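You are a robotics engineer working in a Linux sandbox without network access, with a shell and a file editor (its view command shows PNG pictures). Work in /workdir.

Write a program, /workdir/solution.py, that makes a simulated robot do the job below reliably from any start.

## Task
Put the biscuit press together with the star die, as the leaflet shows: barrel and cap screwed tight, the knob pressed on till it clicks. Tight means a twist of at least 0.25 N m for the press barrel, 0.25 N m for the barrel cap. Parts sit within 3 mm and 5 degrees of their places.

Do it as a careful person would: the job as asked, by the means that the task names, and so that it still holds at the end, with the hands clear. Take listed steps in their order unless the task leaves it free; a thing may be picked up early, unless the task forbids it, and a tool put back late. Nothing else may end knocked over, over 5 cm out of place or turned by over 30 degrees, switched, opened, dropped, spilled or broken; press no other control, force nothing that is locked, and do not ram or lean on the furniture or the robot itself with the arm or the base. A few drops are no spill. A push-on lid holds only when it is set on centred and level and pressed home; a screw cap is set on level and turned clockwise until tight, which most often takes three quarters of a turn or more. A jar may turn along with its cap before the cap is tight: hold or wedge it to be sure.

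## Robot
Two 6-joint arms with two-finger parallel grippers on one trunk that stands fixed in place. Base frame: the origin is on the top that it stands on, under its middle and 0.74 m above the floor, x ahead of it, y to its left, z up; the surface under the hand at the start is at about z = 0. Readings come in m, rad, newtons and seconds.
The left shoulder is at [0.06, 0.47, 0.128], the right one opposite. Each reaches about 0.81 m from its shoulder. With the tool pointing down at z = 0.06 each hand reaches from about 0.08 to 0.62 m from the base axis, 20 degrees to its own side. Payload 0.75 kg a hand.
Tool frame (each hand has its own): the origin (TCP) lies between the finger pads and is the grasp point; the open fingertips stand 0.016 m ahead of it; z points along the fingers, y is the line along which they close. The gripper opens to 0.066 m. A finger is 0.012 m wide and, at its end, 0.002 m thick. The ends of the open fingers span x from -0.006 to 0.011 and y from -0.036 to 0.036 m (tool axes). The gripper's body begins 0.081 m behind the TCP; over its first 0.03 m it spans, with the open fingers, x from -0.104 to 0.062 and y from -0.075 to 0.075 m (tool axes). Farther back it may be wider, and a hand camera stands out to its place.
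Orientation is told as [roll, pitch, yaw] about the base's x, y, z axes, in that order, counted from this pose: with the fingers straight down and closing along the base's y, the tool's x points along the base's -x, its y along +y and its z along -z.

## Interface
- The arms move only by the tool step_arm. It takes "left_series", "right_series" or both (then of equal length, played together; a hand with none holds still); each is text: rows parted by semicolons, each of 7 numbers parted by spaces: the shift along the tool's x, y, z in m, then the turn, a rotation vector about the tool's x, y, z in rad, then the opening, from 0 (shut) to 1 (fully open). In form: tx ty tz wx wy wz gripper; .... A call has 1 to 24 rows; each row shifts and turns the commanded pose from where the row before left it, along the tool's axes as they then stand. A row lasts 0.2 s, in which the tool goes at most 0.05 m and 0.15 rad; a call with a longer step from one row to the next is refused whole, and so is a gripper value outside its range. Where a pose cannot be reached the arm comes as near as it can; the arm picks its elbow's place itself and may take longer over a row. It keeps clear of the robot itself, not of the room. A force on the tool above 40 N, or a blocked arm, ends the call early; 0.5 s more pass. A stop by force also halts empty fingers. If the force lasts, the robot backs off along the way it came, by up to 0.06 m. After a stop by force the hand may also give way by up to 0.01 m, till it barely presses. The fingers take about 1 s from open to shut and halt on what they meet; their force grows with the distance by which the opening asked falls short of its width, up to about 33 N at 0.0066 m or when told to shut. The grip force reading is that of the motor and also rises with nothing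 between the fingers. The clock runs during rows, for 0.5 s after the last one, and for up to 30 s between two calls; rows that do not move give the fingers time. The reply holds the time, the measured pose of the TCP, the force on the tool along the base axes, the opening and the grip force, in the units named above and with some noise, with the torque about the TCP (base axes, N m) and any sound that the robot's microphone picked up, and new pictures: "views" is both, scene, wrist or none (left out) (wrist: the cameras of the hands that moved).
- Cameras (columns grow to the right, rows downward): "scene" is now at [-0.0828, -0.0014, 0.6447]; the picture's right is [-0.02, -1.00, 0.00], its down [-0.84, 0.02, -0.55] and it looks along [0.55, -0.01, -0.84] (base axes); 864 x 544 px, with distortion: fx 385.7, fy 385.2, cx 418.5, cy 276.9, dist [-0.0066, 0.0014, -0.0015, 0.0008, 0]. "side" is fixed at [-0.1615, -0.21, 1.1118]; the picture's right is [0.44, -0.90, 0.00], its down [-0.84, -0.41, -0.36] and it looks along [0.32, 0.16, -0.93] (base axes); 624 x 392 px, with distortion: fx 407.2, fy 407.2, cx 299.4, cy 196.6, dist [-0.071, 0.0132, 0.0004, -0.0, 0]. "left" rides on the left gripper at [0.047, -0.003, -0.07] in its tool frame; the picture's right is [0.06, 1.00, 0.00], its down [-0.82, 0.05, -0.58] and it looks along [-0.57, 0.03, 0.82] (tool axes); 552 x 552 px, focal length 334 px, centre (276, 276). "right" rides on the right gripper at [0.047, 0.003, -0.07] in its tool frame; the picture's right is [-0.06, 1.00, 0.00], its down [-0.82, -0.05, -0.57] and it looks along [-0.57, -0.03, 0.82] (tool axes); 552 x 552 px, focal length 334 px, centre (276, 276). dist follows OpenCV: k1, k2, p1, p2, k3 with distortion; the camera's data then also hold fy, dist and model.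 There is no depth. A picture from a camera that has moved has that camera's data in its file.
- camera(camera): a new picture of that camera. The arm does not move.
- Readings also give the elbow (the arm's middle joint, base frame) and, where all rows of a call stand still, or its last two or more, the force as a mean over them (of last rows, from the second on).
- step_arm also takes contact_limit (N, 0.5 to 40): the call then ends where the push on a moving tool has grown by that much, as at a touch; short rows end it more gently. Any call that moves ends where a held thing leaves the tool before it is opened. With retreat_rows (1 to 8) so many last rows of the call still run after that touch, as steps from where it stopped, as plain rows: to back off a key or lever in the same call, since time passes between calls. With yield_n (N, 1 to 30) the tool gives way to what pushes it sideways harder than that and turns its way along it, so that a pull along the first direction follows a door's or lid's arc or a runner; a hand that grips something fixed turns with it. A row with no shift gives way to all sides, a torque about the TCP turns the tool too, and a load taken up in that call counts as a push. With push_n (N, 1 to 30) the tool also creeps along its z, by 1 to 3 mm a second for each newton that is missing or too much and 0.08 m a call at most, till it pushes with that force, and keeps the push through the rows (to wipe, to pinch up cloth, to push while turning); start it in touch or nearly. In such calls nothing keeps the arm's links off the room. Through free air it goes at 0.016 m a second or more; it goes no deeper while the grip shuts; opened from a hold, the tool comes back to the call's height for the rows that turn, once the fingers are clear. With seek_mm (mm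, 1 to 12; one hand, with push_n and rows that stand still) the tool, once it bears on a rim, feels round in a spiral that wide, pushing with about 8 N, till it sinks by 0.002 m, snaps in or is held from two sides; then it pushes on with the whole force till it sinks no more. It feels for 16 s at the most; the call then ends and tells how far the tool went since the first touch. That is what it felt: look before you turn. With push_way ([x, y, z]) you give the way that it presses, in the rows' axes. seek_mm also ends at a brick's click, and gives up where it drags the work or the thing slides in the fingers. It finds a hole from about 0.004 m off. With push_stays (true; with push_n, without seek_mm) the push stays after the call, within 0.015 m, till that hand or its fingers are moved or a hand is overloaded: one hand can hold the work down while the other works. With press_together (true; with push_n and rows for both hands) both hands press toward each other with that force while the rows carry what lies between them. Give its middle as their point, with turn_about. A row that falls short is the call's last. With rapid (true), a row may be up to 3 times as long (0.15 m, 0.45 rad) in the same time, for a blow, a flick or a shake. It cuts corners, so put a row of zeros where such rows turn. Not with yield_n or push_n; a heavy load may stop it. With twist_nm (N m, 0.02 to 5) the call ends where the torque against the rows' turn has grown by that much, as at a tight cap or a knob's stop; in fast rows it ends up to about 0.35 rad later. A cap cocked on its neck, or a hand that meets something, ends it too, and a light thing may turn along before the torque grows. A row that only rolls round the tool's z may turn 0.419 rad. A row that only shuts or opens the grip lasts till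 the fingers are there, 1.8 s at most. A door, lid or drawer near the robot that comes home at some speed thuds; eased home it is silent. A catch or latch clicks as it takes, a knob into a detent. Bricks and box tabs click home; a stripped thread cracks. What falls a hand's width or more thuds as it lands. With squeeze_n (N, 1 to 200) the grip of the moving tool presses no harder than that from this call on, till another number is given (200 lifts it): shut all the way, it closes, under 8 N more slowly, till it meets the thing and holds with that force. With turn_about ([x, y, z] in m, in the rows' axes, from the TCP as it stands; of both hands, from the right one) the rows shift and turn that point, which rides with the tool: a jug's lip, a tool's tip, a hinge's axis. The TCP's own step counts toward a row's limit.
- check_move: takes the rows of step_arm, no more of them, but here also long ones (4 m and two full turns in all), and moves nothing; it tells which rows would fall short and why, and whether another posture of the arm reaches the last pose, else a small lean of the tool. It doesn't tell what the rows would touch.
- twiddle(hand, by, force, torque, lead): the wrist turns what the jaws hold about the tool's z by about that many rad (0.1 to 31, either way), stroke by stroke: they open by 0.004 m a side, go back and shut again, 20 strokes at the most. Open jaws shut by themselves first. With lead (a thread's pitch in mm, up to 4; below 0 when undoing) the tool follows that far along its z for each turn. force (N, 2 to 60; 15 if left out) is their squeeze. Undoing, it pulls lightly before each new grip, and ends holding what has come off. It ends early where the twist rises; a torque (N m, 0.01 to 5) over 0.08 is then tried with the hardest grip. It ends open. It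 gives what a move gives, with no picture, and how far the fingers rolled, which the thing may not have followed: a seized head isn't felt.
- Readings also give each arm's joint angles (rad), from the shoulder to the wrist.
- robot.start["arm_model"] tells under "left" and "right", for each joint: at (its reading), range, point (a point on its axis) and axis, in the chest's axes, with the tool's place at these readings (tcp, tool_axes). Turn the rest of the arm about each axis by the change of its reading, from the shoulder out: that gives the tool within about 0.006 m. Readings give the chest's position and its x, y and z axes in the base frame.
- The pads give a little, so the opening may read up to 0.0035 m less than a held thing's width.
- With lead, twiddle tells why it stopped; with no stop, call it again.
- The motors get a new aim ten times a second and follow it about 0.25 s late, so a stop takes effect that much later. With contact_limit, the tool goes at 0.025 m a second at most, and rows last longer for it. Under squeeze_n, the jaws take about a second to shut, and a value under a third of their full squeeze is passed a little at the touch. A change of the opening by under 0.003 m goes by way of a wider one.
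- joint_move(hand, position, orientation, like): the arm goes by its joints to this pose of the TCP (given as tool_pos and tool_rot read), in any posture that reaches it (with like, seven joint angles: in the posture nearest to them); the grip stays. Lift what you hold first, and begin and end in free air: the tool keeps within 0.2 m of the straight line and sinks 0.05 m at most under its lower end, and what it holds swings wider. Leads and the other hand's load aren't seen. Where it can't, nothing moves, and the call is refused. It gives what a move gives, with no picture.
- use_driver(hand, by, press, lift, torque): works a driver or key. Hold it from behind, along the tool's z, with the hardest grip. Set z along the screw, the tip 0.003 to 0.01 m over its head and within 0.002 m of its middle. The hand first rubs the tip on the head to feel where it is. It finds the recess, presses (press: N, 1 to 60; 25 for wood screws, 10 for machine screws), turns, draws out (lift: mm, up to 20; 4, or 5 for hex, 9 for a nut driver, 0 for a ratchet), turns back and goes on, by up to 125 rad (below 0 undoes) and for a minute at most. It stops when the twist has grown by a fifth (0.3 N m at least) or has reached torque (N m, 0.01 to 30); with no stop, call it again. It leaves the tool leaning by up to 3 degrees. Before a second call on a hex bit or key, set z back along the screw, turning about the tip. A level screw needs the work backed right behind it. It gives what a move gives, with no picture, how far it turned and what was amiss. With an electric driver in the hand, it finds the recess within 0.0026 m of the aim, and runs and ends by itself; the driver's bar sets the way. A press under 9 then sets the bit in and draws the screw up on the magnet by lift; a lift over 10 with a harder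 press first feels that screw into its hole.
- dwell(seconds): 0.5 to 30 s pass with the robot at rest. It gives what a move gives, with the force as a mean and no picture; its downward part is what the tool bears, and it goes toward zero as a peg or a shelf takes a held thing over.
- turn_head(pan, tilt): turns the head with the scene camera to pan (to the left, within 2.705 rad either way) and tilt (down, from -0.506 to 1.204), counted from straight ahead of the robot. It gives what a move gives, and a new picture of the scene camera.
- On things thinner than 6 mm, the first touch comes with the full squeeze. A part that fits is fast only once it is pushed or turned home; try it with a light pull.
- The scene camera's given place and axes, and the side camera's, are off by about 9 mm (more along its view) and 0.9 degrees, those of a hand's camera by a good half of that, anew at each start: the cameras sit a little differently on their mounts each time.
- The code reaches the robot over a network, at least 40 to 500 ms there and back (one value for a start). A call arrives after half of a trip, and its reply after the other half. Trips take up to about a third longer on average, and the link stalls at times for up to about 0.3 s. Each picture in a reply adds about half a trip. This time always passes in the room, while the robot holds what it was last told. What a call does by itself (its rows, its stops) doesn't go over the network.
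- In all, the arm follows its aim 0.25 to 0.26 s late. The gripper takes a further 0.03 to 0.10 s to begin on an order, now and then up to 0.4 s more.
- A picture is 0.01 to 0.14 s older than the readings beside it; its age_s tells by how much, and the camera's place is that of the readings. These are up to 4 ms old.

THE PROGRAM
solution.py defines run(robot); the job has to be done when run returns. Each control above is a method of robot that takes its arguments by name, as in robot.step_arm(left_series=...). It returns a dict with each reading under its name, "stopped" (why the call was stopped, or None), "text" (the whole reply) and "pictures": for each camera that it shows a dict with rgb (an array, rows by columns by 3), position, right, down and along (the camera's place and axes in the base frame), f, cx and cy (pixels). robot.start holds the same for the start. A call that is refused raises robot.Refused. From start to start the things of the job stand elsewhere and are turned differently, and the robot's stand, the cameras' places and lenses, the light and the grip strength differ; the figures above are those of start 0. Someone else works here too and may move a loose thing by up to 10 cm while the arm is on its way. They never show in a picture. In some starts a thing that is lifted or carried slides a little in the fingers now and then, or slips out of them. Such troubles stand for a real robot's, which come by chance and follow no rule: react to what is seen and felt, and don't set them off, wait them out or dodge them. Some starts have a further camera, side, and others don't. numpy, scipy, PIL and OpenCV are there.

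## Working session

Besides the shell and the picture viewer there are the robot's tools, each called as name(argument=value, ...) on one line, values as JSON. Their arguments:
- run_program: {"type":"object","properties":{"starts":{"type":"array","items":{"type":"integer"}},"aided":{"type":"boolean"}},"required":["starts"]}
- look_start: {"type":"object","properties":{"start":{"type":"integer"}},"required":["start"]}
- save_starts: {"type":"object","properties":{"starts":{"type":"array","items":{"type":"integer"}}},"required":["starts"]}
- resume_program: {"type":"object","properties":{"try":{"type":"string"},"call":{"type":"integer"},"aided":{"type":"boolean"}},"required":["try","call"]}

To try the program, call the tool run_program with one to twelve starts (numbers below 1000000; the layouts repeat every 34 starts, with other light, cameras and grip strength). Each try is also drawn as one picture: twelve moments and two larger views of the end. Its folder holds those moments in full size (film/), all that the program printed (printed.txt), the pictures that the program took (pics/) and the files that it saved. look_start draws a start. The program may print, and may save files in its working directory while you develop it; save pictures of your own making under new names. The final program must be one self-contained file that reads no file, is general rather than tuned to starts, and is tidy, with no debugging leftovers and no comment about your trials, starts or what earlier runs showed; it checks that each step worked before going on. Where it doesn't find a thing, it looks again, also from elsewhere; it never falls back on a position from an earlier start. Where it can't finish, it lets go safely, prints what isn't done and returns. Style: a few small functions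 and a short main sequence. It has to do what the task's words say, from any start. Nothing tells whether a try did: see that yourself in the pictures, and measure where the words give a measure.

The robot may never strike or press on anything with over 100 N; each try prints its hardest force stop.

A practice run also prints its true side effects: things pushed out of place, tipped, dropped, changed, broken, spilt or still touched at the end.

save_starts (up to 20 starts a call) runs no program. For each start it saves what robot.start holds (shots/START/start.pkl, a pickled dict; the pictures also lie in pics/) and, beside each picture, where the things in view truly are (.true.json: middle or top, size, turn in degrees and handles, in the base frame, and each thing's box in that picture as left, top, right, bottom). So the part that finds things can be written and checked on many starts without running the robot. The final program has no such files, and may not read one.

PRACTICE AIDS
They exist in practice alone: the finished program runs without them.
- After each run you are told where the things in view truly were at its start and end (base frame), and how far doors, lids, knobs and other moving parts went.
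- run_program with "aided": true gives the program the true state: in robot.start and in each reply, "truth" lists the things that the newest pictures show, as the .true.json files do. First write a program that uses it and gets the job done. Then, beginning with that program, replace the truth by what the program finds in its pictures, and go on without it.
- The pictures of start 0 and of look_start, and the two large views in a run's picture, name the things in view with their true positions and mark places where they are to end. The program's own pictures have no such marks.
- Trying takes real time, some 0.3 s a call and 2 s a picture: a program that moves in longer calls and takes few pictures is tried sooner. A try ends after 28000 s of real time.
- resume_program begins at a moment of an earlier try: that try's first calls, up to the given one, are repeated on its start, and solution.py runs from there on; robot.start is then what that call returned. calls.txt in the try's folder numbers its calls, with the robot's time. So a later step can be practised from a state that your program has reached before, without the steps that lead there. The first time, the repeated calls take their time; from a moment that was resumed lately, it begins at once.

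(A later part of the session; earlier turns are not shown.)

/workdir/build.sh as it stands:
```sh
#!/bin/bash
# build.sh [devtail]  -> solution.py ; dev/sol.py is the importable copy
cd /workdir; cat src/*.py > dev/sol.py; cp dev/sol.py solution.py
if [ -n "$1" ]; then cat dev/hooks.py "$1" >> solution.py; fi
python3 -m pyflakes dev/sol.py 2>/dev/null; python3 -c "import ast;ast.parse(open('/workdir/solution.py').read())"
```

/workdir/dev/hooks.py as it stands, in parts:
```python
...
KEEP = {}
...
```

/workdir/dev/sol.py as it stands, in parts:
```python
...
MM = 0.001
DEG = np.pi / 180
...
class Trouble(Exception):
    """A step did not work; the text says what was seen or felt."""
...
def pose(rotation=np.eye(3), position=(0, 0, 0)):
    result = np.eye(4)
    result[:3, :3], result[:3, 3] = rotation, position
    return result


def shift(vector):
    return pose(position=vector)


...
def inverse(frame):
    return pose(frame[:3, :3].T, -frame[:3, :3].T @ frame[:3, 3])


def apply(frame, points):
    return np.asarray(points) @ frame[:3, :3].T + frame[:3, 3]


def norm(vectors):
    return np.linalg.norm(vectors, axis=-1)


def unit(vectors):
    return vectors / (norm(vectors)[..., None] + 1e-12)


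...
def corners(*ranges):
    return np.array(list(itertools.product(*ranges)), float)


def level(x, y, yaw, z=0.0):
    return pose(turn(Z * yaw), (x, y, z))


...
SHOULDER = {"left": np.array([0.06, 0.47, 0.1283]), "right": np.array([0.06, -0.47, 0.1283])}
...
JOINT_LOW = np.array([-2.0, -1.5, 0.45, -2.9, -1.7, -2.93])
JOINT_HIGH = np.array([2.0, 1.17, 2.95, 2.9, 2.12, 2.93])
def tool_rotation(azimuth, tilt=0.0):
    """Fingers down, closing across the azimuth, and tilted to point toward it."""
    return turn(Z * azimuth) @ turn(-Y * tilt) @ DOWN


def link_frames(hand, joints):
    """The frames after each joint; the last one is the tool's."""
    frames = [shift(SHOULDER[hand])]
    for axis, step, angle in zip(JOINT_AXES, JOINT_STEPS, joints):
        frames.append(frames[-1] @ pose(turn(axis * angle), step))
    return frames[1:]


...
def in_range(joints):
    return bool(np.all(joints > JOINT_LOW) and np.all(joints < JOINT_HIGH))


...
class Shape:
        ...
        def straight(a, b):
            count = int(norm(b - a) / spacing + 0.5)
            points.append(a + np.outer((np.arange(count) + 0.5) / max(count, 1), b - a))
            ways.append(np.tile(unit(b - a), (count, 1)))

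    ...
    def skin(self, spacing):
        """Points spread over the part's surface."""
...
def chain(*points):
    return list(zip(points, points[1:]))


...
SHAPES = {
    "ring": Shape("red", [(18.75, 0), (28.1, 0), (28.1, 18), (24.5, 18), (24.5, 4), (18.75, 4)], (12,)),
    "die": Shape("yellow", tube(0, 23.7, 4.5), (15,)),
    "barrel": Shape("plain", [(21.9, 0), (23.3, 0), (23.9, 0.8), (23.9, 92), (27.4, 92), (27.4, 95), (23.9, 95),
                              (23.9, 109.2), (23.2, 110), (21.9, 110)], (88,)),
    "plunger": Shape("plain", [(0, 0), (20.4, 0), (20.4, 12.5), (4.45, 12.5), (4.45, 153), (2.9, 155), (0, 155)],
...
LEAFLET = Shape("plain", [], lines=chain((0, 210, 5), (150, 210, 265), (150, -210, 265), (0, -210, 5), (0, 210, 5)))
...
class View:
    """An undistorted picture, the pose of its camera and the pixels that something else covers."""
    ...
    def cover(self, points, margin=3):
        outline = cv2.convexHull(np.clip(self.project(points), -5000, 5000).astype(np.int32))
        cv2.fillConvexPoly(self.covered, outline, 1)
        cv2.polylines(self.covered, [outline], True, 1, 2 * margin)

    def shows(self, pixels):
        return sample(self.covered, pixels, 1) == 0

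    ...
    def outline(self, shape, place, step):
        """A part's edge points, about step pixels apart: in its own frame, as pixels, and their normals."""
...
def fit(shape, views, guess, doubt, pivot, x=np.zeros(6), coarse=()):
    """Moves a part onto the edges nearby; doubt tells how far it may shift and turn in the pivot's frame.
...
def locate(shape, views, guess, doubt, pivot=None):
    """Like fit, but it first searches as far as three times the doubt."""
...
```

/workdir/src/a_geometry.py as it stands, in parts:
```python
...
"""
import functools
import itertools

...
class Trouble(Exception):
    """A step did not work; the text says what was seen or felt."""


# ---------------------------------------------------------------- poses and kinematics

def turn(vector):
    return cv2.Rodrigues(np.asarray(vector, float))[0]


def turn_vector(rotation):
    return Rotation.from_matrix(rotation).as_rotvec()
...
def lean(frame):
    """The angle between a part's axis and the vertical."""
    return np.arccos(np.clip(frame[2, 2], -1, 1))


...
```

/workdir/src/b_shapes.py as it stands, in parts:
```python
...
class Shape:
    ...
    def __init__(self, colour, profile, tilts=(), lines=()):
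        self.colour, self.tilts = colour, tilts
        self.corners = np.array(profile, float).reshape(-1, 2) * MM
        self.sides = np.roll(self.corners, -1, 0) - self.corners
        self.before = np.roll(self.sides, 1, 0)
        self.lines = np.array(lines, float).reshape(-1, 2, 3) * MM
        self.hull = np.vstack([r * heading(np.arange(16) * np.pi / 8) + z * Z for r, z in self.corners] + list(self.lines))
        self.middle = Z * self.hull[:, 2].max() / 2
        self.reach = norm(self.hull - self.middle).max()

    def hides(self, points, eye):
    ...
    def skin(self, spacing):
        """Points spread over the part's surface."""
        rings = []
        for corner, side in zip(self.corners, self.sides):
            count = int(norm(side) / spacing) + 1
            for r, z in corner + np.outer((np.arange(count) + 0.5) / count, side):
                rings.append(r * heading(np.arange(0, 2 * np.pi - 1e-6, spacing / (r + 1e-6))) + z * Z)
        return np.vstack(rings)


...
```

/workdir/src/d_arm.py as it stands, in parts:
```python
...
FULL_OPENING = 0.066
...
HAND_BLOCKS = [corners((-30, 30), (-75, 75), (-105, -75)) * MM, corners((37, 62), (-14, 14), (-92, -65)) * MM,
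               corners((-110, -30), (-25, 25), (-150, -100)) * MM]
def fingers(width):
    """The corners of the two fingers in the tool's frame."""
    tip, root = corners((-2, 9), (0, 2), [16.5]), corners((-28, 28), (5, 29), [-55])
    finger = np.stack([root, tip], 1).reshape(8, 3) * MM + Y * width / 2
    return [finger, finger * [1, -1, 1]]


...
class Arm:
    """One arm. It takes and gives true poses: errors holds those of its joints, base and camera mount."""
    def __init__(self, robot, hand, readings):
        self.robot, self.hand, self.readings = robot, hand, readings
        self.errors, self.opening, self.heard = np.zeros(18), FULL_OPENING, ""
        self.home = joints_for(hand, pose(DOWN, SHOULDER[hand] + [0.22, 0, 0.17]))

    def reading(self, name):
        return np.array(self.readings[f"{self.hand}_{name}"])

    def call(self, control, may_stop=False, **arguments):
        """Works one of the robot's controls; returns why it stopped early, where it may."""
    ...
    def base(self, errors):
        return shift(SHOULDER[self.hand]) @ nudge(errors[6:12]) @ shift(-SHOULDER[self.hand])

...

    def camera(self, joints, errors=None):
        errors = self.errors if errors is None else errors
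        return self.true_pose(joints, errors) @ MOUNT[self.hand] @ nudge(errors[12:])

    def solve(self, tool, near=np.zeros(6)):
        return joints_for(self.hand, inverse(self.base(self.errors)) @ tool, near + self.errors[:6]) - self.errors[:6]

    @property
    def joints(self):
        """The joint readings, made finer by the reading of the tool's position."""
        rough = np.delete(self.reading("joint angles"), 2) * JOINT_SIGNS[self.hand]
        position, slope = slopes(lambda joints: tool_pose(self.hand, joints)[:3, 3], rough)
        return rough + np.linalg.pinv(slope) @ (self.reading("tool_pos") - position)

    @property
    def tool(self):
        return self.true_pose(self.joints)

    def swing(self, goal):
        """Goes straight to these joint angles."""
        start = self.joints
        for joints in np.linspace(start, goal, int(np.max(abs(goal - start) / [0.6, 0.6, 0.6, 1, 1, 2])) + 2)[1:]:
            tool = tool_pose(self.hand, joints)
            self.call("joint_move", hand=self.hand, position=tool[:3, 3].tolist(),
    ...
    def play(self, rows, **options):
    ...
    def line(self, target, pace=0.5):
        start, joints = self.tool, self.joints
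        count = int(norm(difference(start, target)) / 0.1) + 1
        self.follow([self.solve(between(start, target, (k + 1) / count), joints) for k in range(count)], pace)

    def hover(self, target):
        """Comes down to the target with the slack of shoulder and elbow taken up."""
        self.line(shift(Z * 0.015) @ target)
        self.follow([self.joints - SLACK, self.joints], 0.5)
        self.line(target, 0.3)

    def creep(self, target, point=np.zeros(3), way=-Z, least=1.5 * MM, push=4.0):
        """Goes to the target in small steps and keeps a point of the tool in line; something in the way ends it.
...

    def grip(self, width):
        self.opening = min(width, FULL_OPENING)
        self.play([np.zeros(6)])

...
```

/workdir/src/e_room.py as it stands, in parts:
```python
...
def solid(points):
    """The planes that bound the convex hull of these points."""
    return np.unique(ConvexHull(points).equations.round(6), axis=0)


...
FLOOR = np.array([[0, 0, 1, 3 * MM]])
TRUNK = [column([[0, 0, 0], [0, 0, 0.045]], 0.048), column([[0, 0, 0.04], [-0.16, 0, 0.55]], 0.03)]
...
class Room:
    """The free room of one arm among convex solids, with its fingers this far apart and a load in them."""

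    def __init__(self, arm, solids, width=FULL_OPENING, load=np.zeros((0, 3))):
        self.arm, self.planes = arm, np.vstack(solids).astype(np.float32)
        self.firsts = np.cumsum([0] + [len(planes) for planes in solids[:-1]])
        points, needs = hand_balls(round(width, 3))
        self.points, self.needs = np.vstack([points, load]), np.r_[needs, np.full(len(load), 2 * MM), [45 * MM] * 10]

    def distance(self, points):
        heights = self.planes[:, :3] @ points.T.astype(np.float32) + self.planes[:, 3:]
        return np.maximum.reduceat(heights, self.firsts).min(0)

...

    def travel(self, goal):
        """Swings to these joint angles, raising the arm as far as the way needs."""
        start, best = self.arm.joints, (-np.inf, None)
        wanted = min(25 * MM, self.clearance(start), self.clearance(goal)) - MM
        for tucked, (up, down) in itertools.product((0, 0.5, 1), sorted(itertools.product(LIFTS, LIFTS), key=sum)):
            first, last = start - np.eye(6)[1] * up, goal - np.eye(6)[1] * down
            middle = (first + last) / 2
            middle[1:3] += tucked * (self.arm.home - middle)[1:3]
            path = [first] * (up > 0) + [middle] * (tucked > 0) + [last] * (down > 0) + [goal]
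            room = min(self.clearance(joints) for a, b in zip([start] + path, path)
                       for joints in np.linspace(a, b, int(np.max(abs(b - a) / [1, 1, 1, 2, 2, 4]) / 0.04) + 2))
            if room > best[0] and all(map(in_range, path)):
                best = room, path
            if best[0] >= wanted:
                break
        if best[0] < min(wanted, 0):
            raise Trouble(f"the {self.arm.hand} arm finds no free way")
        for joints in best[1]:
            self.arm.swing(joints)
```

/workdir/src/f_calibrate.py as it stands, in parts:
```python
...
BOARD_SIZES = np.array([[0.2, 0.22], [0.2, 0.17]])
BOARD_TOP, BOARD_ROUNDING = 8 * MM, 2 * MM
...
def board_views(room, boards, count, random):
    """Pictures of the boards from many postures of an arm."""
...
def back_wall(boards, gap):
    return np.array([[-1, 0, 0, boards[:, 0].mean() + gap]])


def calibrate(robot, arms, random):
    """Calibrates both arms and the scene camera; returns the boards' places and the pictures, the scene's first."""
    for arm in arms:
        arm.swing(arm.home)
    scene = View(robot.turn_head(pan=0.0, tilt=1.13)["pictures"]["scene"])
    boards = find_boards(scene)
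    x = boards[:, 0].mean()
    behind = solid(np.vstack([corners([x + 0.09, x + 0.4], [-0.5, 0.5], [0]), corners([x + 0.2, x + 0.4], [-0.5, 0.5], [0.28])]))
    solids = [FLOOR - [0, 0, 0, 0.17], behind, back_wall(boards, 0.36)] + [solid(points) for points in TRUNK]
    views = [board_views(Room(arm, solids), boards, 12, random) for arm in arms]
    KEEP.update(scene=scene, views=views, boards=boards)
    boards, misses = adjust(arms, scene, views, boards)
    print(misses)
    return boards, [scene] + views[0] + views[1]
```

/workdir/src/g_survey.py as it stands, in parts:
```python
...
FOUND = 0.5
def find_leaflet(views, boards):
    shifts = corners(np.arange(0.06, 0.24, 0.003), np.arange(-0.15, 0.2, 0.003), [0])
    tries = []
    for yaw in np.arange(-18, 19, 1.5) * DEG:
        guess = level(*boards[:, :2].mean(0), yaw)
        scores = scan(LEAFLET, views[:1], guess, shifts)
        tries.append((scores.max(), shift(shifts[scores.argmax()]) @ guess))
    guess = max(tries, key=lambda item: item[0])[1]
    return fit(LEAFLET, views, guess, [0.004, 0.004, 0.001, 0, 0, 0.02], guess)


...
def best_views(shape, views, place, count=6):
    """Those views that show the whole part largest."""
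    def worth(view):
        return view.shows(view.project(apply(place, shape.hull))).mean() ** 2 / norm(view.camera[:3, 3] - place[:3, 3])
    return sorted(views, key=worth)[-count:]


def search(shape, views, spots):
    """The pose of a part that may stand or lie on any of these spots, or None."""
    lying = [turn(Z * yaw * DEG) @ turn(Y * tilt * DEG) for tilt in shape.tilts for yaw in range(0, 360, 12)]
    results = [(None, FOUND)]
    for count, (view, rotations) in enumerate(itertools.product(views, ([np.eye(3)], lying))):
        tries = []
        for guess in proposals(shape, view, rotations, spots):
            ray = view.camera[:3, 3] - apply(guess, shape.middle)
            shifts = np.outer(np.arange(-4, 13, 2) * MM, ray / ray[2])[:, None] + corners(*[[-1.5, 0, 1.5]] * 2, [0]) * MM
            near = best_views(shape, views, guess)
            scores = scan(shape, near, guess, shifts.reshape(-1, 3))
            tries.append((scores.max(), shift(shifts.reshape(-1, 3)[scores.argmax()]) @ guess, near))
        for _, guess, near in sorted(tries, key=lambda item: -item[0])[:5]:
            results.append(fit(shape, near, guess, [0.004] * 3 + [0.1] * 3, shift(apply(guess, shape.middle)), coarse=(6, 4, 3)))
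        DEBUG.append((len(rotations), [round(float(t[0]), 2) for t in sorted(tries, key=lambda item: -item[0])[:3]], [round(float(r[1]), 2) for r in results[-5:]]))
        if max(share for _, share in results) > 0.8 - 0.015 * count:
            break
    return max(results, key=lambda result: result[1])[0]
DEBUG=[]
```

```bash
cd /workdir; python3 - <<'E'
s=open('src/g_survey.py').read()
s=s.replace("    return fit(LEAFLET, views, guess, [0.004, 0.004, 0.001, 0, 0, 0.02], guess)","    return fit(LEAFLET, best_views(LEAFLET, views, guess), guess, [0.004, 0.004, 0.001, 0, 0, 0.02], guess)")
import re
s=re.sub(r"        DEBUG.append.*\n","",s).replace("DEBUG=[]\n","").replace("> 0.8 - 0.015 * count","> 0.75 - 0.01 * count")
open('src/g_survey.py','w').write(s)

s=open('src/d_arm.py').read()
s=s.replace('''        self.errors, self.opening, self.heard = np.zeros(18), FULL_OPENING, ""
''','''        self.errors, self.opening, self.heard = np.zeros(18), FULL_OPENING, ""
        self.load = {}  # the carried parts' poses in the tool's frame, the gripped one first
''')
a=s.index('    def grip(self, width)')
s=s[:a]+'''    def seek(self):
        """Presses lightly downward and feels round till the load sinks in."""
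        self.play([np.zeros(6)] * 3, push_n=6, seek_mm=4, push_way=(-self.tool[2, :3]).tolist(), may_stop=True)

    def ease(self):
        """Takes the weight of the arm off what it rests on."""
        for _ in range(8):
            if self.reading("wrist_force")[2] < 3:
                break
            self.line(shift(Z * min(self.reading("wrist_force")[2] - 1, 15) * 0.6 * MM) @ self.tool, 1)

    def grip(self, width):
        self.opening = min(width, FULL_OPENING)
        self.play([np.zeros(6)])

    def view(self, picture):
        view = View(picture)
        view.joints, view.camera = self.joints, self.camera(self.joints)
        for finger in fingers(self.reading("width")):
            view.cover(apply(self.tool, finger), 6)
        return view

    def look(self):
        self.call("dwell", seconds=0.5)
        return self.view(self.robot.camera(camera=self.hand)["pictures"][self.hand])

    def carried(self, tool):
        return {name: tool @ held for name, held in self.load.items()}

    def blocks(self):
        """The corners of convex blocks that hold the hand and the forearm."""
        frames = self.base(self.errors) @ link_frames(self.hand, self.joints + self.errors[:6])
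        cube, joints = corners(*[(-0.035, 0.035)] * 3), [frames[2][:3, 3], frames[4][:3, 3], apply(self.tool, -0.14 * Z)]
        return ([apply(self.tool, block) for block in HAND_BLOCKS + fingers(self.reading("width"))]
                + [np.vstack([cube + start, cube + end]) for start, end in chain(*joints)])
'''
open('src/d_arm.py','w').write(s)

s=open('src/e_room.py').read()
a=s.index('    def distance(self, points)');b=s.index('    def travel(')
s=s[:a]+'''    def distances(self, points):
        """For each solid, about how far each point lies outside it."""
        return np.maximum.reduceat(self.planes[:, :3] @ points.T.astype(np.float32) + self.planes[:, 3:], self.firsts)

    def gaps(self, joints):
        """The room that is to spare toward each solid."""
        frames = self.arm.base(self.arm.errors) @ link_frames(self.arm.hand, joints + self.arm.errors[:6])
        forearm = np.linspace(frames[2][:3, 3], frames[4][:3, 3], 10)
        return (self.distances(np.vstack([apply(frames[-1], self.points), forearm])) - self.needs).min(1)

    def clearance(self, joints):
        return self.gaps(joints).min()

    def posture(self, tool, near=np.zeros(6)):
        """The joint angles for a tool pose, or None where it is out of reach or the wrist nearly straight."""
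        joints = self.arm.solve(tool, near)
        return joints if in_range(joints) and abs(joints[4] + self.arm.errors[4]) > 0.25 else None

    def strain(self, tool, retreat):
        """How cramped it is to come to a tool pose from a point that far off; infinite where it cannot be done."""
        joints, worst = np.zeros(6), 0.0
        for share in np.linspace(0, 1, 3 + int(norm(retreat) / 0.05)):
            joints = self.posture(shift(retreat * share) @ tool, joints)
            gaps = -np.ones(1) if joints is None else self.gaps(joints)
            if gaps.min() < -3.5 * MM:
                return np.inf
            limits = np.r_[joints - JOINT_LOW, JOINT_HIGH - joints, abs(joints[4]) - 0.25]
            worst = max(worst, np.exp(-gaps / 0.008).sum() + np.exp(-limits / 0.2).sum() + 0.1 * joints[3] ** 2)
        return worst

'''+s[b:]
s=s.replace('''    def travel(self, goal):
        """Swings to these joint angles, raising the arm as far as the way needs."""
''','''    def travel(self, goal):
        """Swings to these joint angles, raising the arm as far as the way needs."""
        if goal is None:
            raise Trouble(f"the {self.arm.hand} arm cannot reach that far")
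''')
open('src/e_room.py','w').write(s)

s=open('src/f_calibrate.py').read()
s=s.replace("    KEEP.update(scene=scene, views=views, boards=boards)\n","")
s=s.replace("    print(misses)\n    return boards, [scene] + views[0] + views[1]\n",'''    if max(misses) > 0.5:
        raise Trouble("the pictures of the boards do not agree")
    return boards, [scene] + [view for pair in zip(*views) for view in pair]
''')
open('src/f_calibrate.py','w').write(s)
E
cat > src/h_bench.py <<'E'


# ---------------------------------------------------------------- the table and what is on it

SEARCH_ORDER = ["die", "flower die", "ribbon die", "grip", "cap", "barrel", "plunger", "ring", "knob", "sleeve"]
SPARES = ["flower die", "ribbon die"]
STANDS = [corners((-71, -49), (y - 11, y + 11), (0, 13)) * MM for y in (-75, 0, 75)]
STANDS += [corners((12, 88), (y - 3, y + 3), (0, 13)) * MM for y in (6, 44)]
HELD = np.array([0.0015, 0.0006, 0.0015, 0.01, 0.03, 0.01])


def part_solids(parts):
    solids = []
    for name, place in parts.items():
        hull = SHAPES[name].hull
        pieces = [hull[hull[:, 2] < 0.02], hull[norm(hull[:, :2]) < 0.005]] if name == "plunger" else [hull]
        solids += [solid(apply(place, piece)) for piece in pieces]
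    return solids


def screens(*groups):
    return [(SHAPES[name], place) for parts in groups for name, place in parts.items()]


class Bench:
    """The arms, the things that stay put, the poses of the parts, and which of those are on the press."""

    def __init__(self, robot):
        readings = dict(robot.start)
        self.robot, self.random = robot, np.random.default_rng(0)
        self.arms = [Arm(robot, hand, readings) for hand in SHOULDER]
        self.fixtures, self.parts, self.press = [], {}, []

    def set_up(self):
        self.boards, views = calibrate(self.robot, self.arms, self.random)
        leaflet, share = find_leaflet(views, self.boards)
        if share < FOUND:
            raise Trouble("the leaflet is not to be seen")
        self.scene_camera, sheet = views[0].camera, apply(leaflet, LEAFLET.hull)
        blocks = TRUNK + [np.vstack([sheet, sheet + X * 0.3, sheet * [1, 1, 0]])]
        blocks += [apply(level(*self.boards[0]), stand) for stand in STANDS]
        blocks += [apply(level(*board), corners((-1, 1), (-1, 1), (0, 1)) * [*size / 2, BOARD_TOP - 3 * MM])
                   for board, size in zip(self.boards, BOARD_SIZES)]
        self.fixtures = [FLOOR, back_wall(self.boards, 0.38)] + [solid(block) for block in blocks]
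        self.find(SEARCH_ORDER, views)

    def room(self, arm, without=(), width=None):
        """The room of an arm with its load, leaving out the parts that it is meant to touch."""
        other = self.arms[arm is self.arms[0]]
        parts = {name: place for name, place in self.parts.items() if name not in without}
        solids = self.fixtures + part_solids(parts) + [solid(block) for block in other.blocks()]
        load = [apply(held, SHAPES[name].hull) for name, held in arm.load.items() if name not in without]
        return Room(arm, solids, float(arm.reading("width")) if width is None else width, load)

    def off_boards(self, points):
        """How far the points lie outside each board."""
        return np.array([(abs(apply(inverse(level(*board)), points))[:, :2] - size / 2).max(1)
                         for board, size in zip(self.boards, BOARD_SIZES)])

    def ground(self, xs, ys):
        """A grid of points on the table and the boards, and their distances from the taller fixtures."""
        spots = corners(xs, ys, [0])
        spots[:, 2] = BOARD_TOP * (self.off_boards(spots).min(0) < 0)
        return spots, Room(self.arms[0], self.fixtures[1:]).distances(spots + Z * 0.015)[:len(TRUNK) + 2].min(0)

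    def record(self, name, place):
        """Notes where a part is; the whole press follows its ring or barrel."""
        if name in self.press and name in ("ring", "barrel"):
            move = shift((place - self.parts[name])[:3, 3] * [1, 1, 0])
            self.parts.update({other: move @ self.parts[other] for other in self.press})
        self.parts[name] = place

    def sight(self, name, views, doubt):
        """Measures a part's pose anew from pictures of the place where it is expected."""
        guess, shape = self.parts[name], SHAPES[name]
        place, share = locate(shape, views, guess, doubt, shift(apply(guess, 2 * shape.middle)))
        if share < FOUND:
            raise Trouble(f"the {name} is not where it was expected")
        self.record(name, place)
        return place

    def still_there(self, name, views, least):
        shape, place = SHAPES[name], self.parts[name]
        views = best_views(shape, views, place, 4)
        for view in views:
            view.screens = screens(self.parts)
        return fit(shape, views, place, [0.001] * 3 + [0.01] * 3, shift(place[:3, 3]))[1] > least

    def find(self, names, views):
        """Searches the whole table for these parts."""
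        spots, free = self.ground(np.arange(-0.14, 0.6, 0.003), np.arange(-0.56, 0.56, 0.003))
        for name in sorted(SEARCH_ORDER, key=names.__contains__):
            if name in names:
                before = self.parts.pop(name, None)
                rise = before[2, 3] - self.parts["ring"][2, 3] if name in self.press[1:] else 0
                place = search(SHAPES[name], views, spots[free > 0] + Z * rise)
                if place is not None or name in self.press:
                    self.parts[name] = before
                    self.record(name, before if place is None else place)
            for view in views if name in self.parts and name not in self.press else ():
                view.cover(apply(self.parts[name], SHAPES[name].hull), 1)

    def park(self):
        for arm in self.arms:
            if abs(arm.joints - arm.home).max() > 0.1:
                self.room(arm).travel(arm.home)

    def survey(self):
        """Checks with the arms parked that every part is where it was, and looks for those that are not."""
        self.park()
        views = [View(self.robot.camera(camera="scene")["pictures"]["scene"])]
        views[0].camera = self.scene_camera
        top = [name for name in self.press if name in ("ring", "barrel", "grip", "cap")][-1:]
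        names = top + [name for name in SEARCH_ORDER if name not in self.press and (name in self.parts or name not in SPARES)]
        lost = [name for name in names if name not in self.parts or not self.still_there(name, views, 0.45)]
        if lost:
            for arm in self.arms:
                views += board_views(Room(arm, [FLOOR - [0, 0, 0, 0.19]] + self.fixtures), self.boards, 5, self.random)
            lost = [name for name in lost if name not in self.parts or not self.still_there(name, views, 0.65)]
            for view in views:
                view.screens = []
            self.find(lost, views)
E
cat > src/i_plan.py <<'E'


# ---------------------------------------------------------------- choosing grasps and places

SLIGHT, STEEP = (0, 15, -15, 30, -30), (45, -45, 55, -55, 70, -70, 85, -85)
GRASPS = {  # the contact's height on the part and distance ahead of the TCP, the width there, the tilts from its axis
    "ring": [(10, 9, 56, SLIGHT)],
    "die": [(2.5, 13.5, 47, SLIGHT[:3])],
    "barrel": [(93.5, 3, 54, SLIGHT), (58, 9, 47, STEEP[2:])],
    "plunger": [(130, 11, 9, (0, 15, -15, -30, -45, -55, -70, -85))],
    "grip": [(3, 10, 60, SLIGHT)],
    "cap": [(9.5, 9, 55, SLIGHT)],
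    "sleeve": [(12, 10, 20, SLIGHT + STEEP)],
    "knob": [(21.5, 8, 33, SLIGHT + STEEP)],
}
PLAY, APPROACH = 14 * MM, 45 * MM


def hold(height, ahead, azimuth=0.0, tilt=0):
    """The tool's pose in a part's frame; height and ahead are in mm, the tilt in degrees."""
    return pose(tool_rotation(azimuth, tilt * DEG), Z * height * MM) @ shift([-1.5 * MM, 0, -ahead * MM])


def azimuths(name):
    return np.arange(0, 360, 180 if name == "grip" else 15) * DEG


def way_in(tool):
    """The steepest way down that runs between the fingers."""
    return unit(tool[:3, 1] * tool[2, 1] - Z)


def cheapest(options, what):
    cost, *choice = min(options, key=lambda option: option[0], default=[np.inf])
    if cost == np.inf:
        raise Trouble(f"there is no room to {what}")
    return choice


def plan_grasp(bench, name, goals, rise):
    """The arm, the hold and the opening with which a part is best brought to one of these poses from above."""
    place, options = bench.parts[name], []
    upward = 0.0 if name == "grip" else np.arctan2(place[2, 1], place[2, 0])
    for arm, (height, ahead, width, tilts) in itertools.product(bench.arms, GRASPS[name]):
        opening = min(width * MM + PLAY, FULL_OPENING)
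        here, there = bench.room(arm, [name], opening), bench.room(arm, [name] + bench.press, opening)
        for tilt in tilts:
            holds = [hold(height, ahead, upward + azimuth, tilt) for azimuth in azimuths(name)]
            picks = [(here.strain(tool, -way_in(tool) * (APPROACH + 0.02)) + 3 * tool[2, 1] ** 2, inverse(place) @ tool)
                     for tool in place @ holds if tool[2, 2] < -0.5 and abs(tool[2, 1]) < 0.55]
            if min((cost for cost, _ in picks), default=np.inf) < np.inf:
                put = min(there.strain(goal @ grasp, Z * rise) for goal in goals for grasp in holds)
                options += [(cost + put + abs(tilt) / 60, arm, grasp, opening) for cost, grasp in picks]
    return cheapest(options, f"take the {name}")


def plan_put(bench, arm, goals, rise):
    """The pose, of these or turned about their axes, to which the gripped part is best brought from above."""
    name, held = next(iter(arm.load.items()))
    room = bench.room(arm, [*arm.load, *bench.press], min(arm.reading("width") + PLAY, FULL_OPENING))
    goals = [goal @ level(0, 0, azimuth) for goal in goals for azimuth in azimuths(name)]
    return cheapest([(room.strain(goal @ inverse(held), Z * rise), goal) for goal in goals], f"put the {name}")[0]


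def spacing(spots, name, place):
    """How far the spots are from a part, as seen from above."""
    points = apply(place, SHAPES[name].skin(15 * MM))
    return norm(spots[:, None, :2] - points[:, :2]).min(1)


def flat_spots(bench):
    """Spots on the bare table or the plain board, their distances from tall fixtures and from the farther shoulder."""
    spots, free = bench.ground(np.arange(0, 0.5, 0.01), np.arange(-0.4, 0.401, 0.01))
    outside = bench.off_boards(spots)
    good = (outside[0] > 0.04) & (abs(outside[1]) > 0.04) & (free > 0.05)
    return spots[good], free[good], np.max([norm((spots[good] - at)[:, :2]) for at in SHOULDER.values()], 0)


def choose_site(bench):
    """The spot that both arms reach and where the press has the most room."""
    spots, free, reach = flat_spots(bench)
    cost = np.exp((reach - 0.515) / 0.015) + np.exp((0.07 - free) / 0.015)
    for name, place in bench.parts.items():
        if name != "ring" and name not in bench.press:
            crowding = np.exp((0.07 - spacing(spots, name, place)) / 0.02)
            cost += crowding if name in SPARES + ["die", "grip"] else np.minimum(crowding, 1.5)
    return spots[cost.argmin()]


def parking_spots(bench, name, site):
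    """A few poses away from everything else in which a part may be stood."""
    spots, free, reach = flat_spots(bench)
    room = np.min([free, norm(spots - site) - 0.06] + [spacing(spots, *item) for item in bench.parts.items()
                                                       if item[0] != name], 0)
    cost, goals = np.exp((0.08 - room) / 0.02) + reach, []
    for _ in range(4):
        goals.append(shift(spots[cost.argmin()]))
        cost[norm(spots - goals[-1][:3, 3]) < 0.1] = np.inf
    return goals
E
./build.sh
```

```text
(no output)
```

```bash
cd /workdir; python3 - <<'E'
s=open('src/e_room.py').read()
s=s.replace("load=np.zeros((0, 3))):","load=()):")
s=s.replace("self.points, self.needs = np.vstack([points, load]), np.r_[needs, np.full(len(load), 2 * MM), [45 * MM] * 10]","self.points = np.vstack([points, *load])\n        self.needs = np.r_[needs, np.full(len(self.points) - len(points), 2 * MM), [45 * MM] * 10]")
open('src/e_room.py','w').write(s)
s=open('src/b_shapes.py').read()
s=s.replace("        self.reach = norm(self.hull - self.middle).max()\n","")
s=s.replace('''        """Points spread over the part's surface."""
        rings = []''','''        """Points spread over the part's surface."""
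        rings = list(self.lines)''')
open('src/b_shapes.py','w').write(s)
s=open('src/h_bench.py').read()
s=s.replace('''        parts = {name: place for name, place in self.parts.items() if name not in without}
''','''        parts = {name: place for name, place in {**self.parts, **other.carried(other.tool)}.items() if name not in without}
''')
s=s.replace("SHAPES[name].hull) for name, held in arm.load","SHAPES[name].skin(8 * MM)) for name, held in arm.load")
s=s.replace('''HELD = np.array([0.0015, 0.0006, 0.0015, 0.01, 0.03, 0.01])
''','')
open('src/h_bench.py','w').write(s)
s=open('src/d_arm.py').read()
s=s.replace('''    def carried(self, tool):''','''    @property
    def gripped(self):
        return next(iter(self.load))

    @property
    def held(self):
        return self.load[self.gripped]

    def carried(self, tool):''')
open('src/d_arm.py','w').write(s)
s=open('src/a_geometry.py').read()
s=s.replace('''    """A step did not work; the text says what was seen or felt."""
''','''    """A step did not work; the text says what was seen or felt."""


class NoRoom(Trouble):
    """No way was found to handle the part of this name."""

    def __init__(self, name):
        super().__init__(f"there is no room to handle the {name}")
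        self.name = name
''')
s=s.replace("import functools\n","import contextlib\nimport functools\n")
open('src/a_geometry.py','w').write(s)
s=open('src/i_plan.py').read()
s=s.replace('''def cheapest(options, what):''','''def cheapest(options, name):''').replace('''raise Trouble(f"there is no room to {what}")''','raise NoRoom(name)')
s=s.replace('''cheapest(options, f"take the {name}")''','cheapest(options, name)')
s=s.replace("The arm, the hold and the opening with","The arm, the hold and its width with")
s=s.replace("arm, grasp, opening) for cost","arm, grasp, width * MM) for cost")
s=s.replace('''    place, options = bench.parts[name], []
''','''    place, options = bench.parts[name], []
    lifted = apply(shift(Z * 8 * MM) @ place, SHAPES[name].skin(8 * MM))
    if bench.room(bench.arms[0], [name] + bench.press).distances(lifted)[len(bench.fixtures):].min() < -2 * MM:
        raise NoRoom(name)
''')
a=s.index("    name, held = next(iter(arm.load.items()))");b=s.index("def spacing(")
s=s[:a]+'''    room = bench.room(arm, [*arm.load, *bench.press], min(arm.reading("width") + PLAY, FULL_OPENING))
    goals = [goal @ level(0, 0, azimuth) for goal in goals for azimuth in azimuths(arm.gripped)]
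    return cheapest([(room.strain(goal @ inverse(arm.held), Z * rise), goal) for goal in goals], arm.gripped)[0]


def turning_hold(arm, name, place):
    """The straight hold on a part that leaves the wrist a whole stroke to turn."""
    height, ahead = GRASPS[name][0][:2]
    return hold(height, ahead, arm.solve(place @ hold(height, ahead))[5] - STROKE[0])


def plan_turning(bench, name, moves, side):
    """Which arm turns a part, which holds the press from the side, how the press is moved for that, and the side hold."""
    options, place = [], bench.parts[name]
    for (worker, helper), move in itertools.product((bench.arms, bench.arms[::-1]), moves):
        above, beside = bench.room(worker, bench.press, FULL_OPENING), bench.room(helper, bench.press, FULL_OPENING)
        cost = sum(above.strain(at @ turning_hold(worker, name, at), Z * rise)
                   for at, rise in ((place, APPROACH + 0.02), (move @ place, 0.01)))
        for azimuth in np.arange(0, 360, 7.5) * DEG:
            grasp = hold(*side[:2], azimuth, side[2])
            tool = shift((move @ bench.parts["ring"])[:3, 3]) @ grasp
            options.append((cost + beside.strain(tool, -tool[:3, 2] * BACK), worker, helper, move, grasp))
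    return cheapest(options, name)


'''+s[b:]
s=s.replace("PLAY, APPROACH = 14 * MM, 45 * MM\n","PLAY, APPROACH, BACK = 14 * MM, 45 * MM, 65 * MM\nSTROKE = (-2.7, 2.5)\n")
open('src/i_plan.py','w').write(s)
E
cat > src/j_moves.py <<'E'


# ---------------------------------------------------------------- picking, placing and turning

HELD = np.array([0.0015, 0.0006, 0.0015, 0.01, 0.03, 0.01])
LOOSE = np.array([0.003, 0.003, 0.001, 0.02, 0.02, 0.02])
STANDING = np.array([0.002, 0.002, 0.001, 0.004, 0.004, 0.02])


def measure_load(arm, view):
    """Finds anew how the load sits in the fingers."""
    for doubt in (HELD, 3 * HELD):
        place, share = locate(SHAPES[arm.gripped], [view], arm.tool @ arm.held, doubt, arm.tool)
        if share > FOUND:
            arm.load = arm.carried(inverse(arm.tool) @ place @ inverse(arm.held))
            return
    raise Trouble(f"the {arm.gripped} is not seen in the hand")


def inspect(bench, arm, name, tool):
    """Pictures of a part from two places near this tool pose from which much of it shows."""
    room, view, options, views = bench.room(arm), arm.view(bench.robot.start["pictures"][arm.hand]), [], []
    for offset in corners(*[np.arange(-3, 4) * 0.03] * 2, (0.02, 0.05)):
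        joints = room.posture(shift(offset) @ tool, arm.solve(tool))
        if joints is not None and room.clearance(joints) > 0.012:
            view.camera, view.screens = arm.camera(joints), screens(bench.parts, arm.carried(shift(offset) @ tool))
            shown = view.shows(view.outline(SHAPES[name], bench.parts[name], 4)[1]).sum()
            options.append((-shown * (1 - 3 * norm(offset)), offset, joints))
    best, joints = cheapest(options, name)
    others = [option for option in options if norm(option[1] - best) > 0.055] or options
    for joints in (cheapest(others, name)[1], joints):
        bench.room(arm).travel(joints)
        views.append(arm.look())
        if arm.load:
            measure_load(arm, views[-1])
        views[-1].screens = screens(bench.parts, arm.carried(arm.tool))
    return views


def come_over(bench, arm, tool):
    room = bench.room(arm)
    room.travel(room.posture(shift(Z * 0.015) @ tool, arm.solve(tool)))
    arm.hover(tool)


def clasp(arm, name, width):
    arm.grip(0)
    if not -6 * MM < arm.reading("width") - width < 3 * MM:
        raise Trouble(f"the fingers did not close on the {name}")


def take_hold(bench, arm, name, grasp, width):
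    way = way_in(bench.parts[name] @ grasp)
    arm.grip(FULL_OPENING)
    views = inspect(bench, arm, name, shift(-way * APPROACH) @ bench.parts[name] @ grasp)
    tool = bench.sight(name, views, STANDING if name in bench.press else LOOSE) @ grasp
    arm.grip(width + PLAY)
    come_over(bench, arm, shift(-way * APPROACH) @ tool)
    if arm.creep(tool, Z * 0.01, way) > 4 * MM:
        raise Trouble(f"the fingers met something on their way to the {name}")
    clasp(arm, name, width)


def lift(bench, arm, names):
    arm.load = {name: inverse(arm.tool) @ bench.parts.pop(name) for name in names}
    arm.line(shift(-way_in(arm.tool) * 0.05) @ arm.tool)
    measure_load(arm, arm.look())


def fetch(bench, name, goals, rise):
    """Picks a part up so that it can be brought to one of the goals; returns the arm."""
    if name not in bench.parts:
        raise Trouble(f"the {name} is not to be seen")
    arm, grasp, width = plan_grasp(bench, name, goals, rise)
    take_hold(bench, arm, name, grasp, width)
    lift(bench, arm, [name])
    return arm


def poise(bench, arm, goal):
    """Brings the load to this pose in the air, and again if it is seen to have slid."""
    for _ in range(3):
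        come_over(bench, arm, goal @ inverse(arm.held))
        measure_load(arm, arm.look())
        if lean(arm.tool @ arm.held) < 1.5 * DEG:
            break


def lower(arm, goal, height):
    """Lowers the load along the goal's axis to this height; returns how far it stays above."""
    goal = shift(Z * (height - goal[2, 3])) @ goal
    return arm.creep(goal @ inverse(arm.held), arm.held[:3, 3])


def let_go(bench, arm, rise=APPROACH):
    arm.ease()
    bench.parts.update(arm.carried(arm.tool))
    arm.load = {}
    arm.grip(arm.reading("width") + PLAY)
    arm.line(shift(-way_in(arm.tool) * rise) @ arm.tool)


def set_down(bench, arm, goals):
    goal = plan_put(bench, arm, goals, APPROACH)
    poise(bench, arm, shift(Z * 0.025) @ goal)
    if lower(arm, goal, goal[2, 3] - 1.5 * MM) > 6 * MM:
        raise Trouble(f"the {arm.gripped} met something on its way down")
    let_go(bench, arm)


def move(bench, name, goals):
    arm = fetch(bench, name, goals, APPROACH)
    set_down(bench, arm, goals)
    bench.sight(name, inspect(bench, arm, name, arm.tool), LOOSE)
    bench.park()


@contextlib.contextmanager
def beside(bench, helper, name, place, grasp):
    """Puts the open fingers round a part from the side, and takes them away again afterwards."""
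    room, back = bench.room(helper), grasp @ shift(-Z * BACK)
    helper.grip(FULL_OPENING)
    room.travel(room.posture(shift(place[:3, 3] + Z * 0.035) @ back))
    helper.line(shift(place[:3, 3] + Z * 0.008) @ back, 0.3)
    view = helper.look()
    view.screens = screens(bench.parts, *[arm.carried(arm.tool) for arm in bench.arms])
    place, share = locate(SHAPES[name], [view], place, STANDING)
    if share < FOUND:
        raise Trouble(f"the {name} is not where the other hand should hold it")
    tool = shift(place[:3, 3]) @ grasp
    try:
        if helper.creep(tool, Z * 0.005, tool[:3, 2], 3 * MM) > 5 * MM:
            raise Trouble(f"the fingers met something on their way to the {name}")
        yield
    finally:
        helper.grip(FULL_OPENING)
        helper.line(shift(Z * 0.005) @ helper.tool @ shift(-Z * BACK))


def roll(arm, step, end, **options):
    return arm.play([[0, 0, step * 0.4 * MM * (step > 0), 0, 0, step]] * round((end - arm.joints[5]) / step), **options)


def stroke(arm):
    """Turns what the hand holds clockwise as far as the wrist goes; returns whether it has come tight."""
    def twist():
        return arm.reading("wrist_torque")[2]

    free = []
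    while arm.joints[5] < STROKE[1] - 0.1:
        stopped = roll(arm, 0.06, min(arm.joints[5] + (1.4 if free else 0.3), STROKE[1]), twist_nm=0.2, may_stop=True)
        friction = np.clip(np.median(free or [0.1]), 0.06, 0.18)
        for _ in range(10 if stopped or twist() > friction + 0.15 else 0):
            if twist() > friction + 0.34:
                return True
            roll(arm, 0.03, arm.joints[5] + 0.03)
        free.append(twist())
    return False
E
cat > src/k_steps.py <<'E'


# ---------------------------------------------------------------- the leaflet's steps

SEATS = {"ring": 0, "die": 4, "barrel": 8.5, "plunger": 8.5, "grip": 103.5, "cap": 109.5, "sleeve": 125.5, "knob": 152.5}
FITTING = {  # the part that it is aimed at, the one that it is checked against, its heights once entered and when let go
    "die": ("ring", "ring", 21, 21), "barrel": ("ring", "ring", 15, 15), "plunger": ("barrel", "barrel", 110, 8.5),
    "grip": ("barrel", "barrel", 113, 103.5), "cap": ("plunger", "grip", 145, 115.5),
    "sleeve": ("plunger", "cap", 156, 125.5), "knob": ("plunger", "cap", 158, 152.5)}
MOVABLE = ["ring", "barrel", "plunger", "cap", "sleeve", "knob"]


def top_of(name, place):
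    return apply(place, 2 * SHAPES[name].middle)


def on_press(bench, height):
    return shift(bench.parts["ring"][:3, 3] + Z * height * MM)


def confirm(bench, arm, name, height):
    """Checks in pictures that a part sits on the press, centred, level and at this height."""
    base = FITTING[name][1]
    views = inspect(bench, arm, name, arm.tool)
    foot, place = bench.sight(base, views, STANDING), bench.sight(name, views, STANDING * [1, 1, 2, 4, 4, 1])
    miss = top_of(name, place) - top_of(name, shift(foot[:3, 3] + Z * (height - SEATS[base]) * MM))
    if norm(miss[:2]) > (5 if name == "plunger" else 3) * MM or abs(miss[2]) > 1.8 * MM or lean(place) > 4 * DEG:
        raise Trouble(f"the {name} sits {norm(miss) / MM:.1f} mm and {lean(place) / DEG:.1f} degrees from its place")


def enter(bench, arm, name, rise):
    """Aims the load at the press and lowers it till it has entered; returns its goal there, or None."""
    target, _, entered, last = FITTING[name]
    goal = plan_put(bench, arm, [on_press(bench, last)], rise + 0.02)
    views = inspect(bench, arm, target, shift(Z * rise) @ goal @ inverse(arm.held))
    doubt = STANDING * [1, 1, 0.5, 3, 3, 1] if target == "plunger" else STANDING
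    goal[:2, 3] = top_of(target, bench.sight(target, views, doubt))[:2]
    poise(bench, arm, shift(Z * rise) @ goal)
    height = on_press(bench, entered)[2, 3]
    if lower(arm, goal, height - MM) > 2.5 * MM and target != "plunger" and name != "die":
        arm.seek()
    if (arm.tool @ arm.held)[2, 3] < height + (4 if name == "die" else 1.5) * MM:
        return goal
    arm.line(shift(Z * (goal[2, 3] + rise + 0.01 - (arm.tool @ arm.held)[2, 3])) @ arm.tool, 0.3)
    return None


def push_home(bench, arm, name, goal):
    """Takes a part that has entered down to where it is let go."""
    goal[:2, 3], arm.heard = on_press(bench, 0)[:2, 3], ""
    if lower(arm, goal, goal[2, 3] - MM) > 2.5 * MM and name == "cap":
        arm.seek()
    for force in (8, 16, 24) if name == "knob" else ():
        if not arm.heard:
            arm.play([np.zeros(6)] * 10, push_n=force, push_way=(-arm.tool[2, :3]).tolist())


def mount(bench, name):
    if name in bench.press:
        return
    last = FITTING[name][3]
    seat = on_press(bench, last)
    rise = max(max(top_of(part, bench.parts[part])[2] for part in bench.press) - seat[2, 3], 0) + 0.018
    arm = fetch(bench, name, [seat], rise + 0.03)
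    for _ in range(3):
        goal = enter(bench, arm, name, rise)
        if goal is not None:
            break
    else:
        raise Trouble(f"the {name} does not go onto the press")
    if FITTING[name][2] > last:
        push_home(bench, arm, name, goal)
    let_go(bench, arm)
    resting = SEATS[name] if name == "die" else last
    bench.parts[name] = shift(on_press(bench, resting)[:3, 3] - goal[:3, 3]) @ goal
    confirm(bench, arm, name, resting)
    bench.press.append(name)


def place_ring(bench):
    """Stands the ring where both hands can work on it, after making room there."""
    site = choose_site(bench)
    for name in MOVABLE[1:]:
        if name in bench.parts and spacing(site[None], name, bench.parts[name])[0] < 0.065:
            move(bench, name, parking_spots(bench, name, site))
    if "ring" not in bench.parts or norm(bench.parts["ring"][:3, 3] - site) > 0.01:
        move(bench, "ring", [shift(site)])
    if lean(bench.parts["ring"]) > 3 * DEG:
        raise Trouble("the ring does not stand level")
    bench.parts["ring"], bench.press = shift([*bench.parts["ring"][:2, 3], site[2]]), ["ring"]


def tighten_barrel(bench):
    """One hand lifts the press and turns the barrel; the other holds the ring during each stroke."""
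    moves = [shift(offset) for offset in corners((-0.03, 0, 0.04), (-0.04, 0, 0.04), [0.08])]
    worker, helper, aloft, side = plan_turning(bench, "barrel", moves, (9, 8, 80))
    take_hold(bench, worker, "barrel", turning_hold(worker, "barrel", bench.parts["barrel"]), 54 * MM)
    goal = aloft @ bench.parts["barrel"]
    lift(bench, worker, ["barrel", "ring", "die"])
    goal = goal @ turning_hold(worker, "barrel", goal)
    worker.line(goal, 0.3)
    with beside(bench, helper, "ring", worker.tool @ worker.load["ring"], side):
        for _ in range(4):
            clasp(helper, "ring", 56 * MM)
            if stroke(worker):
                break
            helper.grip(FULL_OPENING)
            roll(worker, -0.2, STROKE[0])
        else:
            raise Trouble("the barrel does not come tight")
    bench.room(helper).travel(helper.home)
    for name in ("ring", "die"):
        worker.load[name] = worker.held @ shift(Z * (SEATS[name] - SEATS["barrel"]) * MM)
    set_down(bench, worker, [shift(choose_site(bench) + Z * SEATS["barrel"] * MM)])
    confirm(bench, worker, "barrel", SEATS["barrel"])


def tighten_cap(bench):
    """One hand holds the barrel; the other turns the cap and takes a new hold for each stroke."""
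    worker, helper, _, side = plan_turning(bench, "cap", [np.eye(4)], (71.5, 4, 82))
    with beside(bench, helper, "barrel", bench.parts["barrel"], shift(-Z * SEATS["barrel"] * MM) @ side):
        clasp(helper, "barrel", 47 * MM)
        for _ in range(5):
            take_hold(bench, worker, "cap", turning_hold(worker, "cap", bench.parts["cap"]), 55 * MM)
            worker.ease()
            tight = stroke(worker)
            let_go(bench, worker)
            if tight:
                break
        else:
            raise Trouble("the cap does not come tight")
    bench.room(helper).travel(helper.home)
    confirm(bench, worker, "cap", SEATS["cap"])


def free_hands(bench):
    """Sets down what is still carried, and opens any hand that is left shut or close to something."""
    for arm in bench.arms:
        if arm.load and arm.reading("width") > 3 * MM:
            name = arm.gripped
            if name in bench.press:
                set_down(bench, arm, [shift(choose_site(bench) + Z * norm((arm.held - arm.load["ring"])[:3, 3]))])
            else:
                set_down(bench, arm, parking_spots(bench, name, on_press(bench, 0)[:3, 3] if bench.press else choose_site(bench)))
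        elif arm.opening == 0 or bench.room(arm).clearance(arm.joints) < 0.01:
            arm.load = {}
            let_go(bench, arm)


def make_room(bench, name):
    """Moves aside the loose part that is nearest to this one."""
    place = bench.parts[name][:3, 3] if name in bench.parts else on_press(bench, 0)[:3, 3]
    loose = [other for other in MOVABLE if other in bench.parts and other not in bench.press + [name]]
    if loose:
        other = min(loose, key=lambda other: spacing(place[None], other, bench.parts[other])[0])
        move(bench, other, parking_spots(bench, other, choose_site(bench)))


def attempt(bench, step, *arguments):
    """Does a step; after a mishap it frees the hands, looks round and begins that step anew."""
    last = None
    for _ in range(5):
        try:
            free_hands(bench)
            bench.survey()
            if isinstance(last, NoRoom):
                make_room(bench, last.name)
            return step(bench, *arguments)
        except Trouble as trouble:
            print(f"Mishap: {trouble}.")
            last = trouble
    raise last


STEPS = [("stand the ring", place_ring), ("lay the star die in", mount, "die"), ("set the barrel in", mount, "barrel"),
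         ("screw the barrel tight", tighten_barrel), ("put the plunger in", mount, "plunger"),
         ("put the finger grip on", mount, "grip"), ("set the cap on", mount, "cap"), ("screw the cap tight", tighten_cap),
         ("put the sleeve on", mount, "sleeve"), ("press the knob on", mount, "knob")]


def run(robot):
    bench, left = Bench(robot), list(STEPS)
    try:
        bench.set_up()
        while left:
            attempt(bench, *left[0][1:])
            del left[0]
        print("The press is put together.")
    except Trouble as trouble:
        print(f"Stopped: {trouble}. Not done: {', '.join(step[0] for step in left)}.")
    with contextlib.suppress(Trouble):
        free_hands(bench)
        bench.park()
E
./build.sh; head -c 600 runs/031_start0/calls.txt; wc -l runs/031_start0/calls.txt; python3 -c "
import pickle;d=pickle.load(open('shots/0/start.pkl','rb'));print(d.keys(),d['pictures'].keys())"
```

```text
1 1.1 s joint_move
2 2.4 s joint_move
3 3.7 s turn_head
4 5.3 s dwell
5 5.5 s camera
6 8.0 s joint_move
7 9.6 s joint_move
8 11.3 s joint_move
9 12.5 s dwell
10 12.7 s camera
11 14.5 s joint_move
12 15.7 s dwell
13 16.0 s camera
14 17.6 s joint_move
15 18.9 s dwell
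16 19.1 s camera
17 21.0 s joint_move
18 22.3 s dwell
19 22.6 s camera
20 24.0 s joint_move
21 25.3 s dwell
22 25.5 s camera
23 27.2 s joint_move
24 28.4 s dwell
25 28.6 s camera
26 30.2 s joint_move
27 31.4 s dwell
28 31.7 s camera
29 33.4 s joint_move
30 34.6 s dwell
31 34.8 s camera
32 36.4 s joint_move
33 37.6 s dwell
34 37.9 s 100 runs/031_start0/calls.txt
dict_keys(['stopped', 'text', 't', 'left_tool_pos', 'left_tool_rot', 'left_wrist_force', 'left_wrist_torque', 'left_width', 'left_gripper_force', 'left_joint angles', 'left_elbow', 'right_tool_pos', 'right_tool_rot', 'right_wrist_force', 'right_wrist_torque', 'right_width', 'right_gripper_force', 'right_joint angles', 'right_elbow', 'chest position', 'chest axes', 'head pan, tilt', 'pictures', 'arm_model']) dict_keys(['scene', 'right', 'left', 'side'])
```

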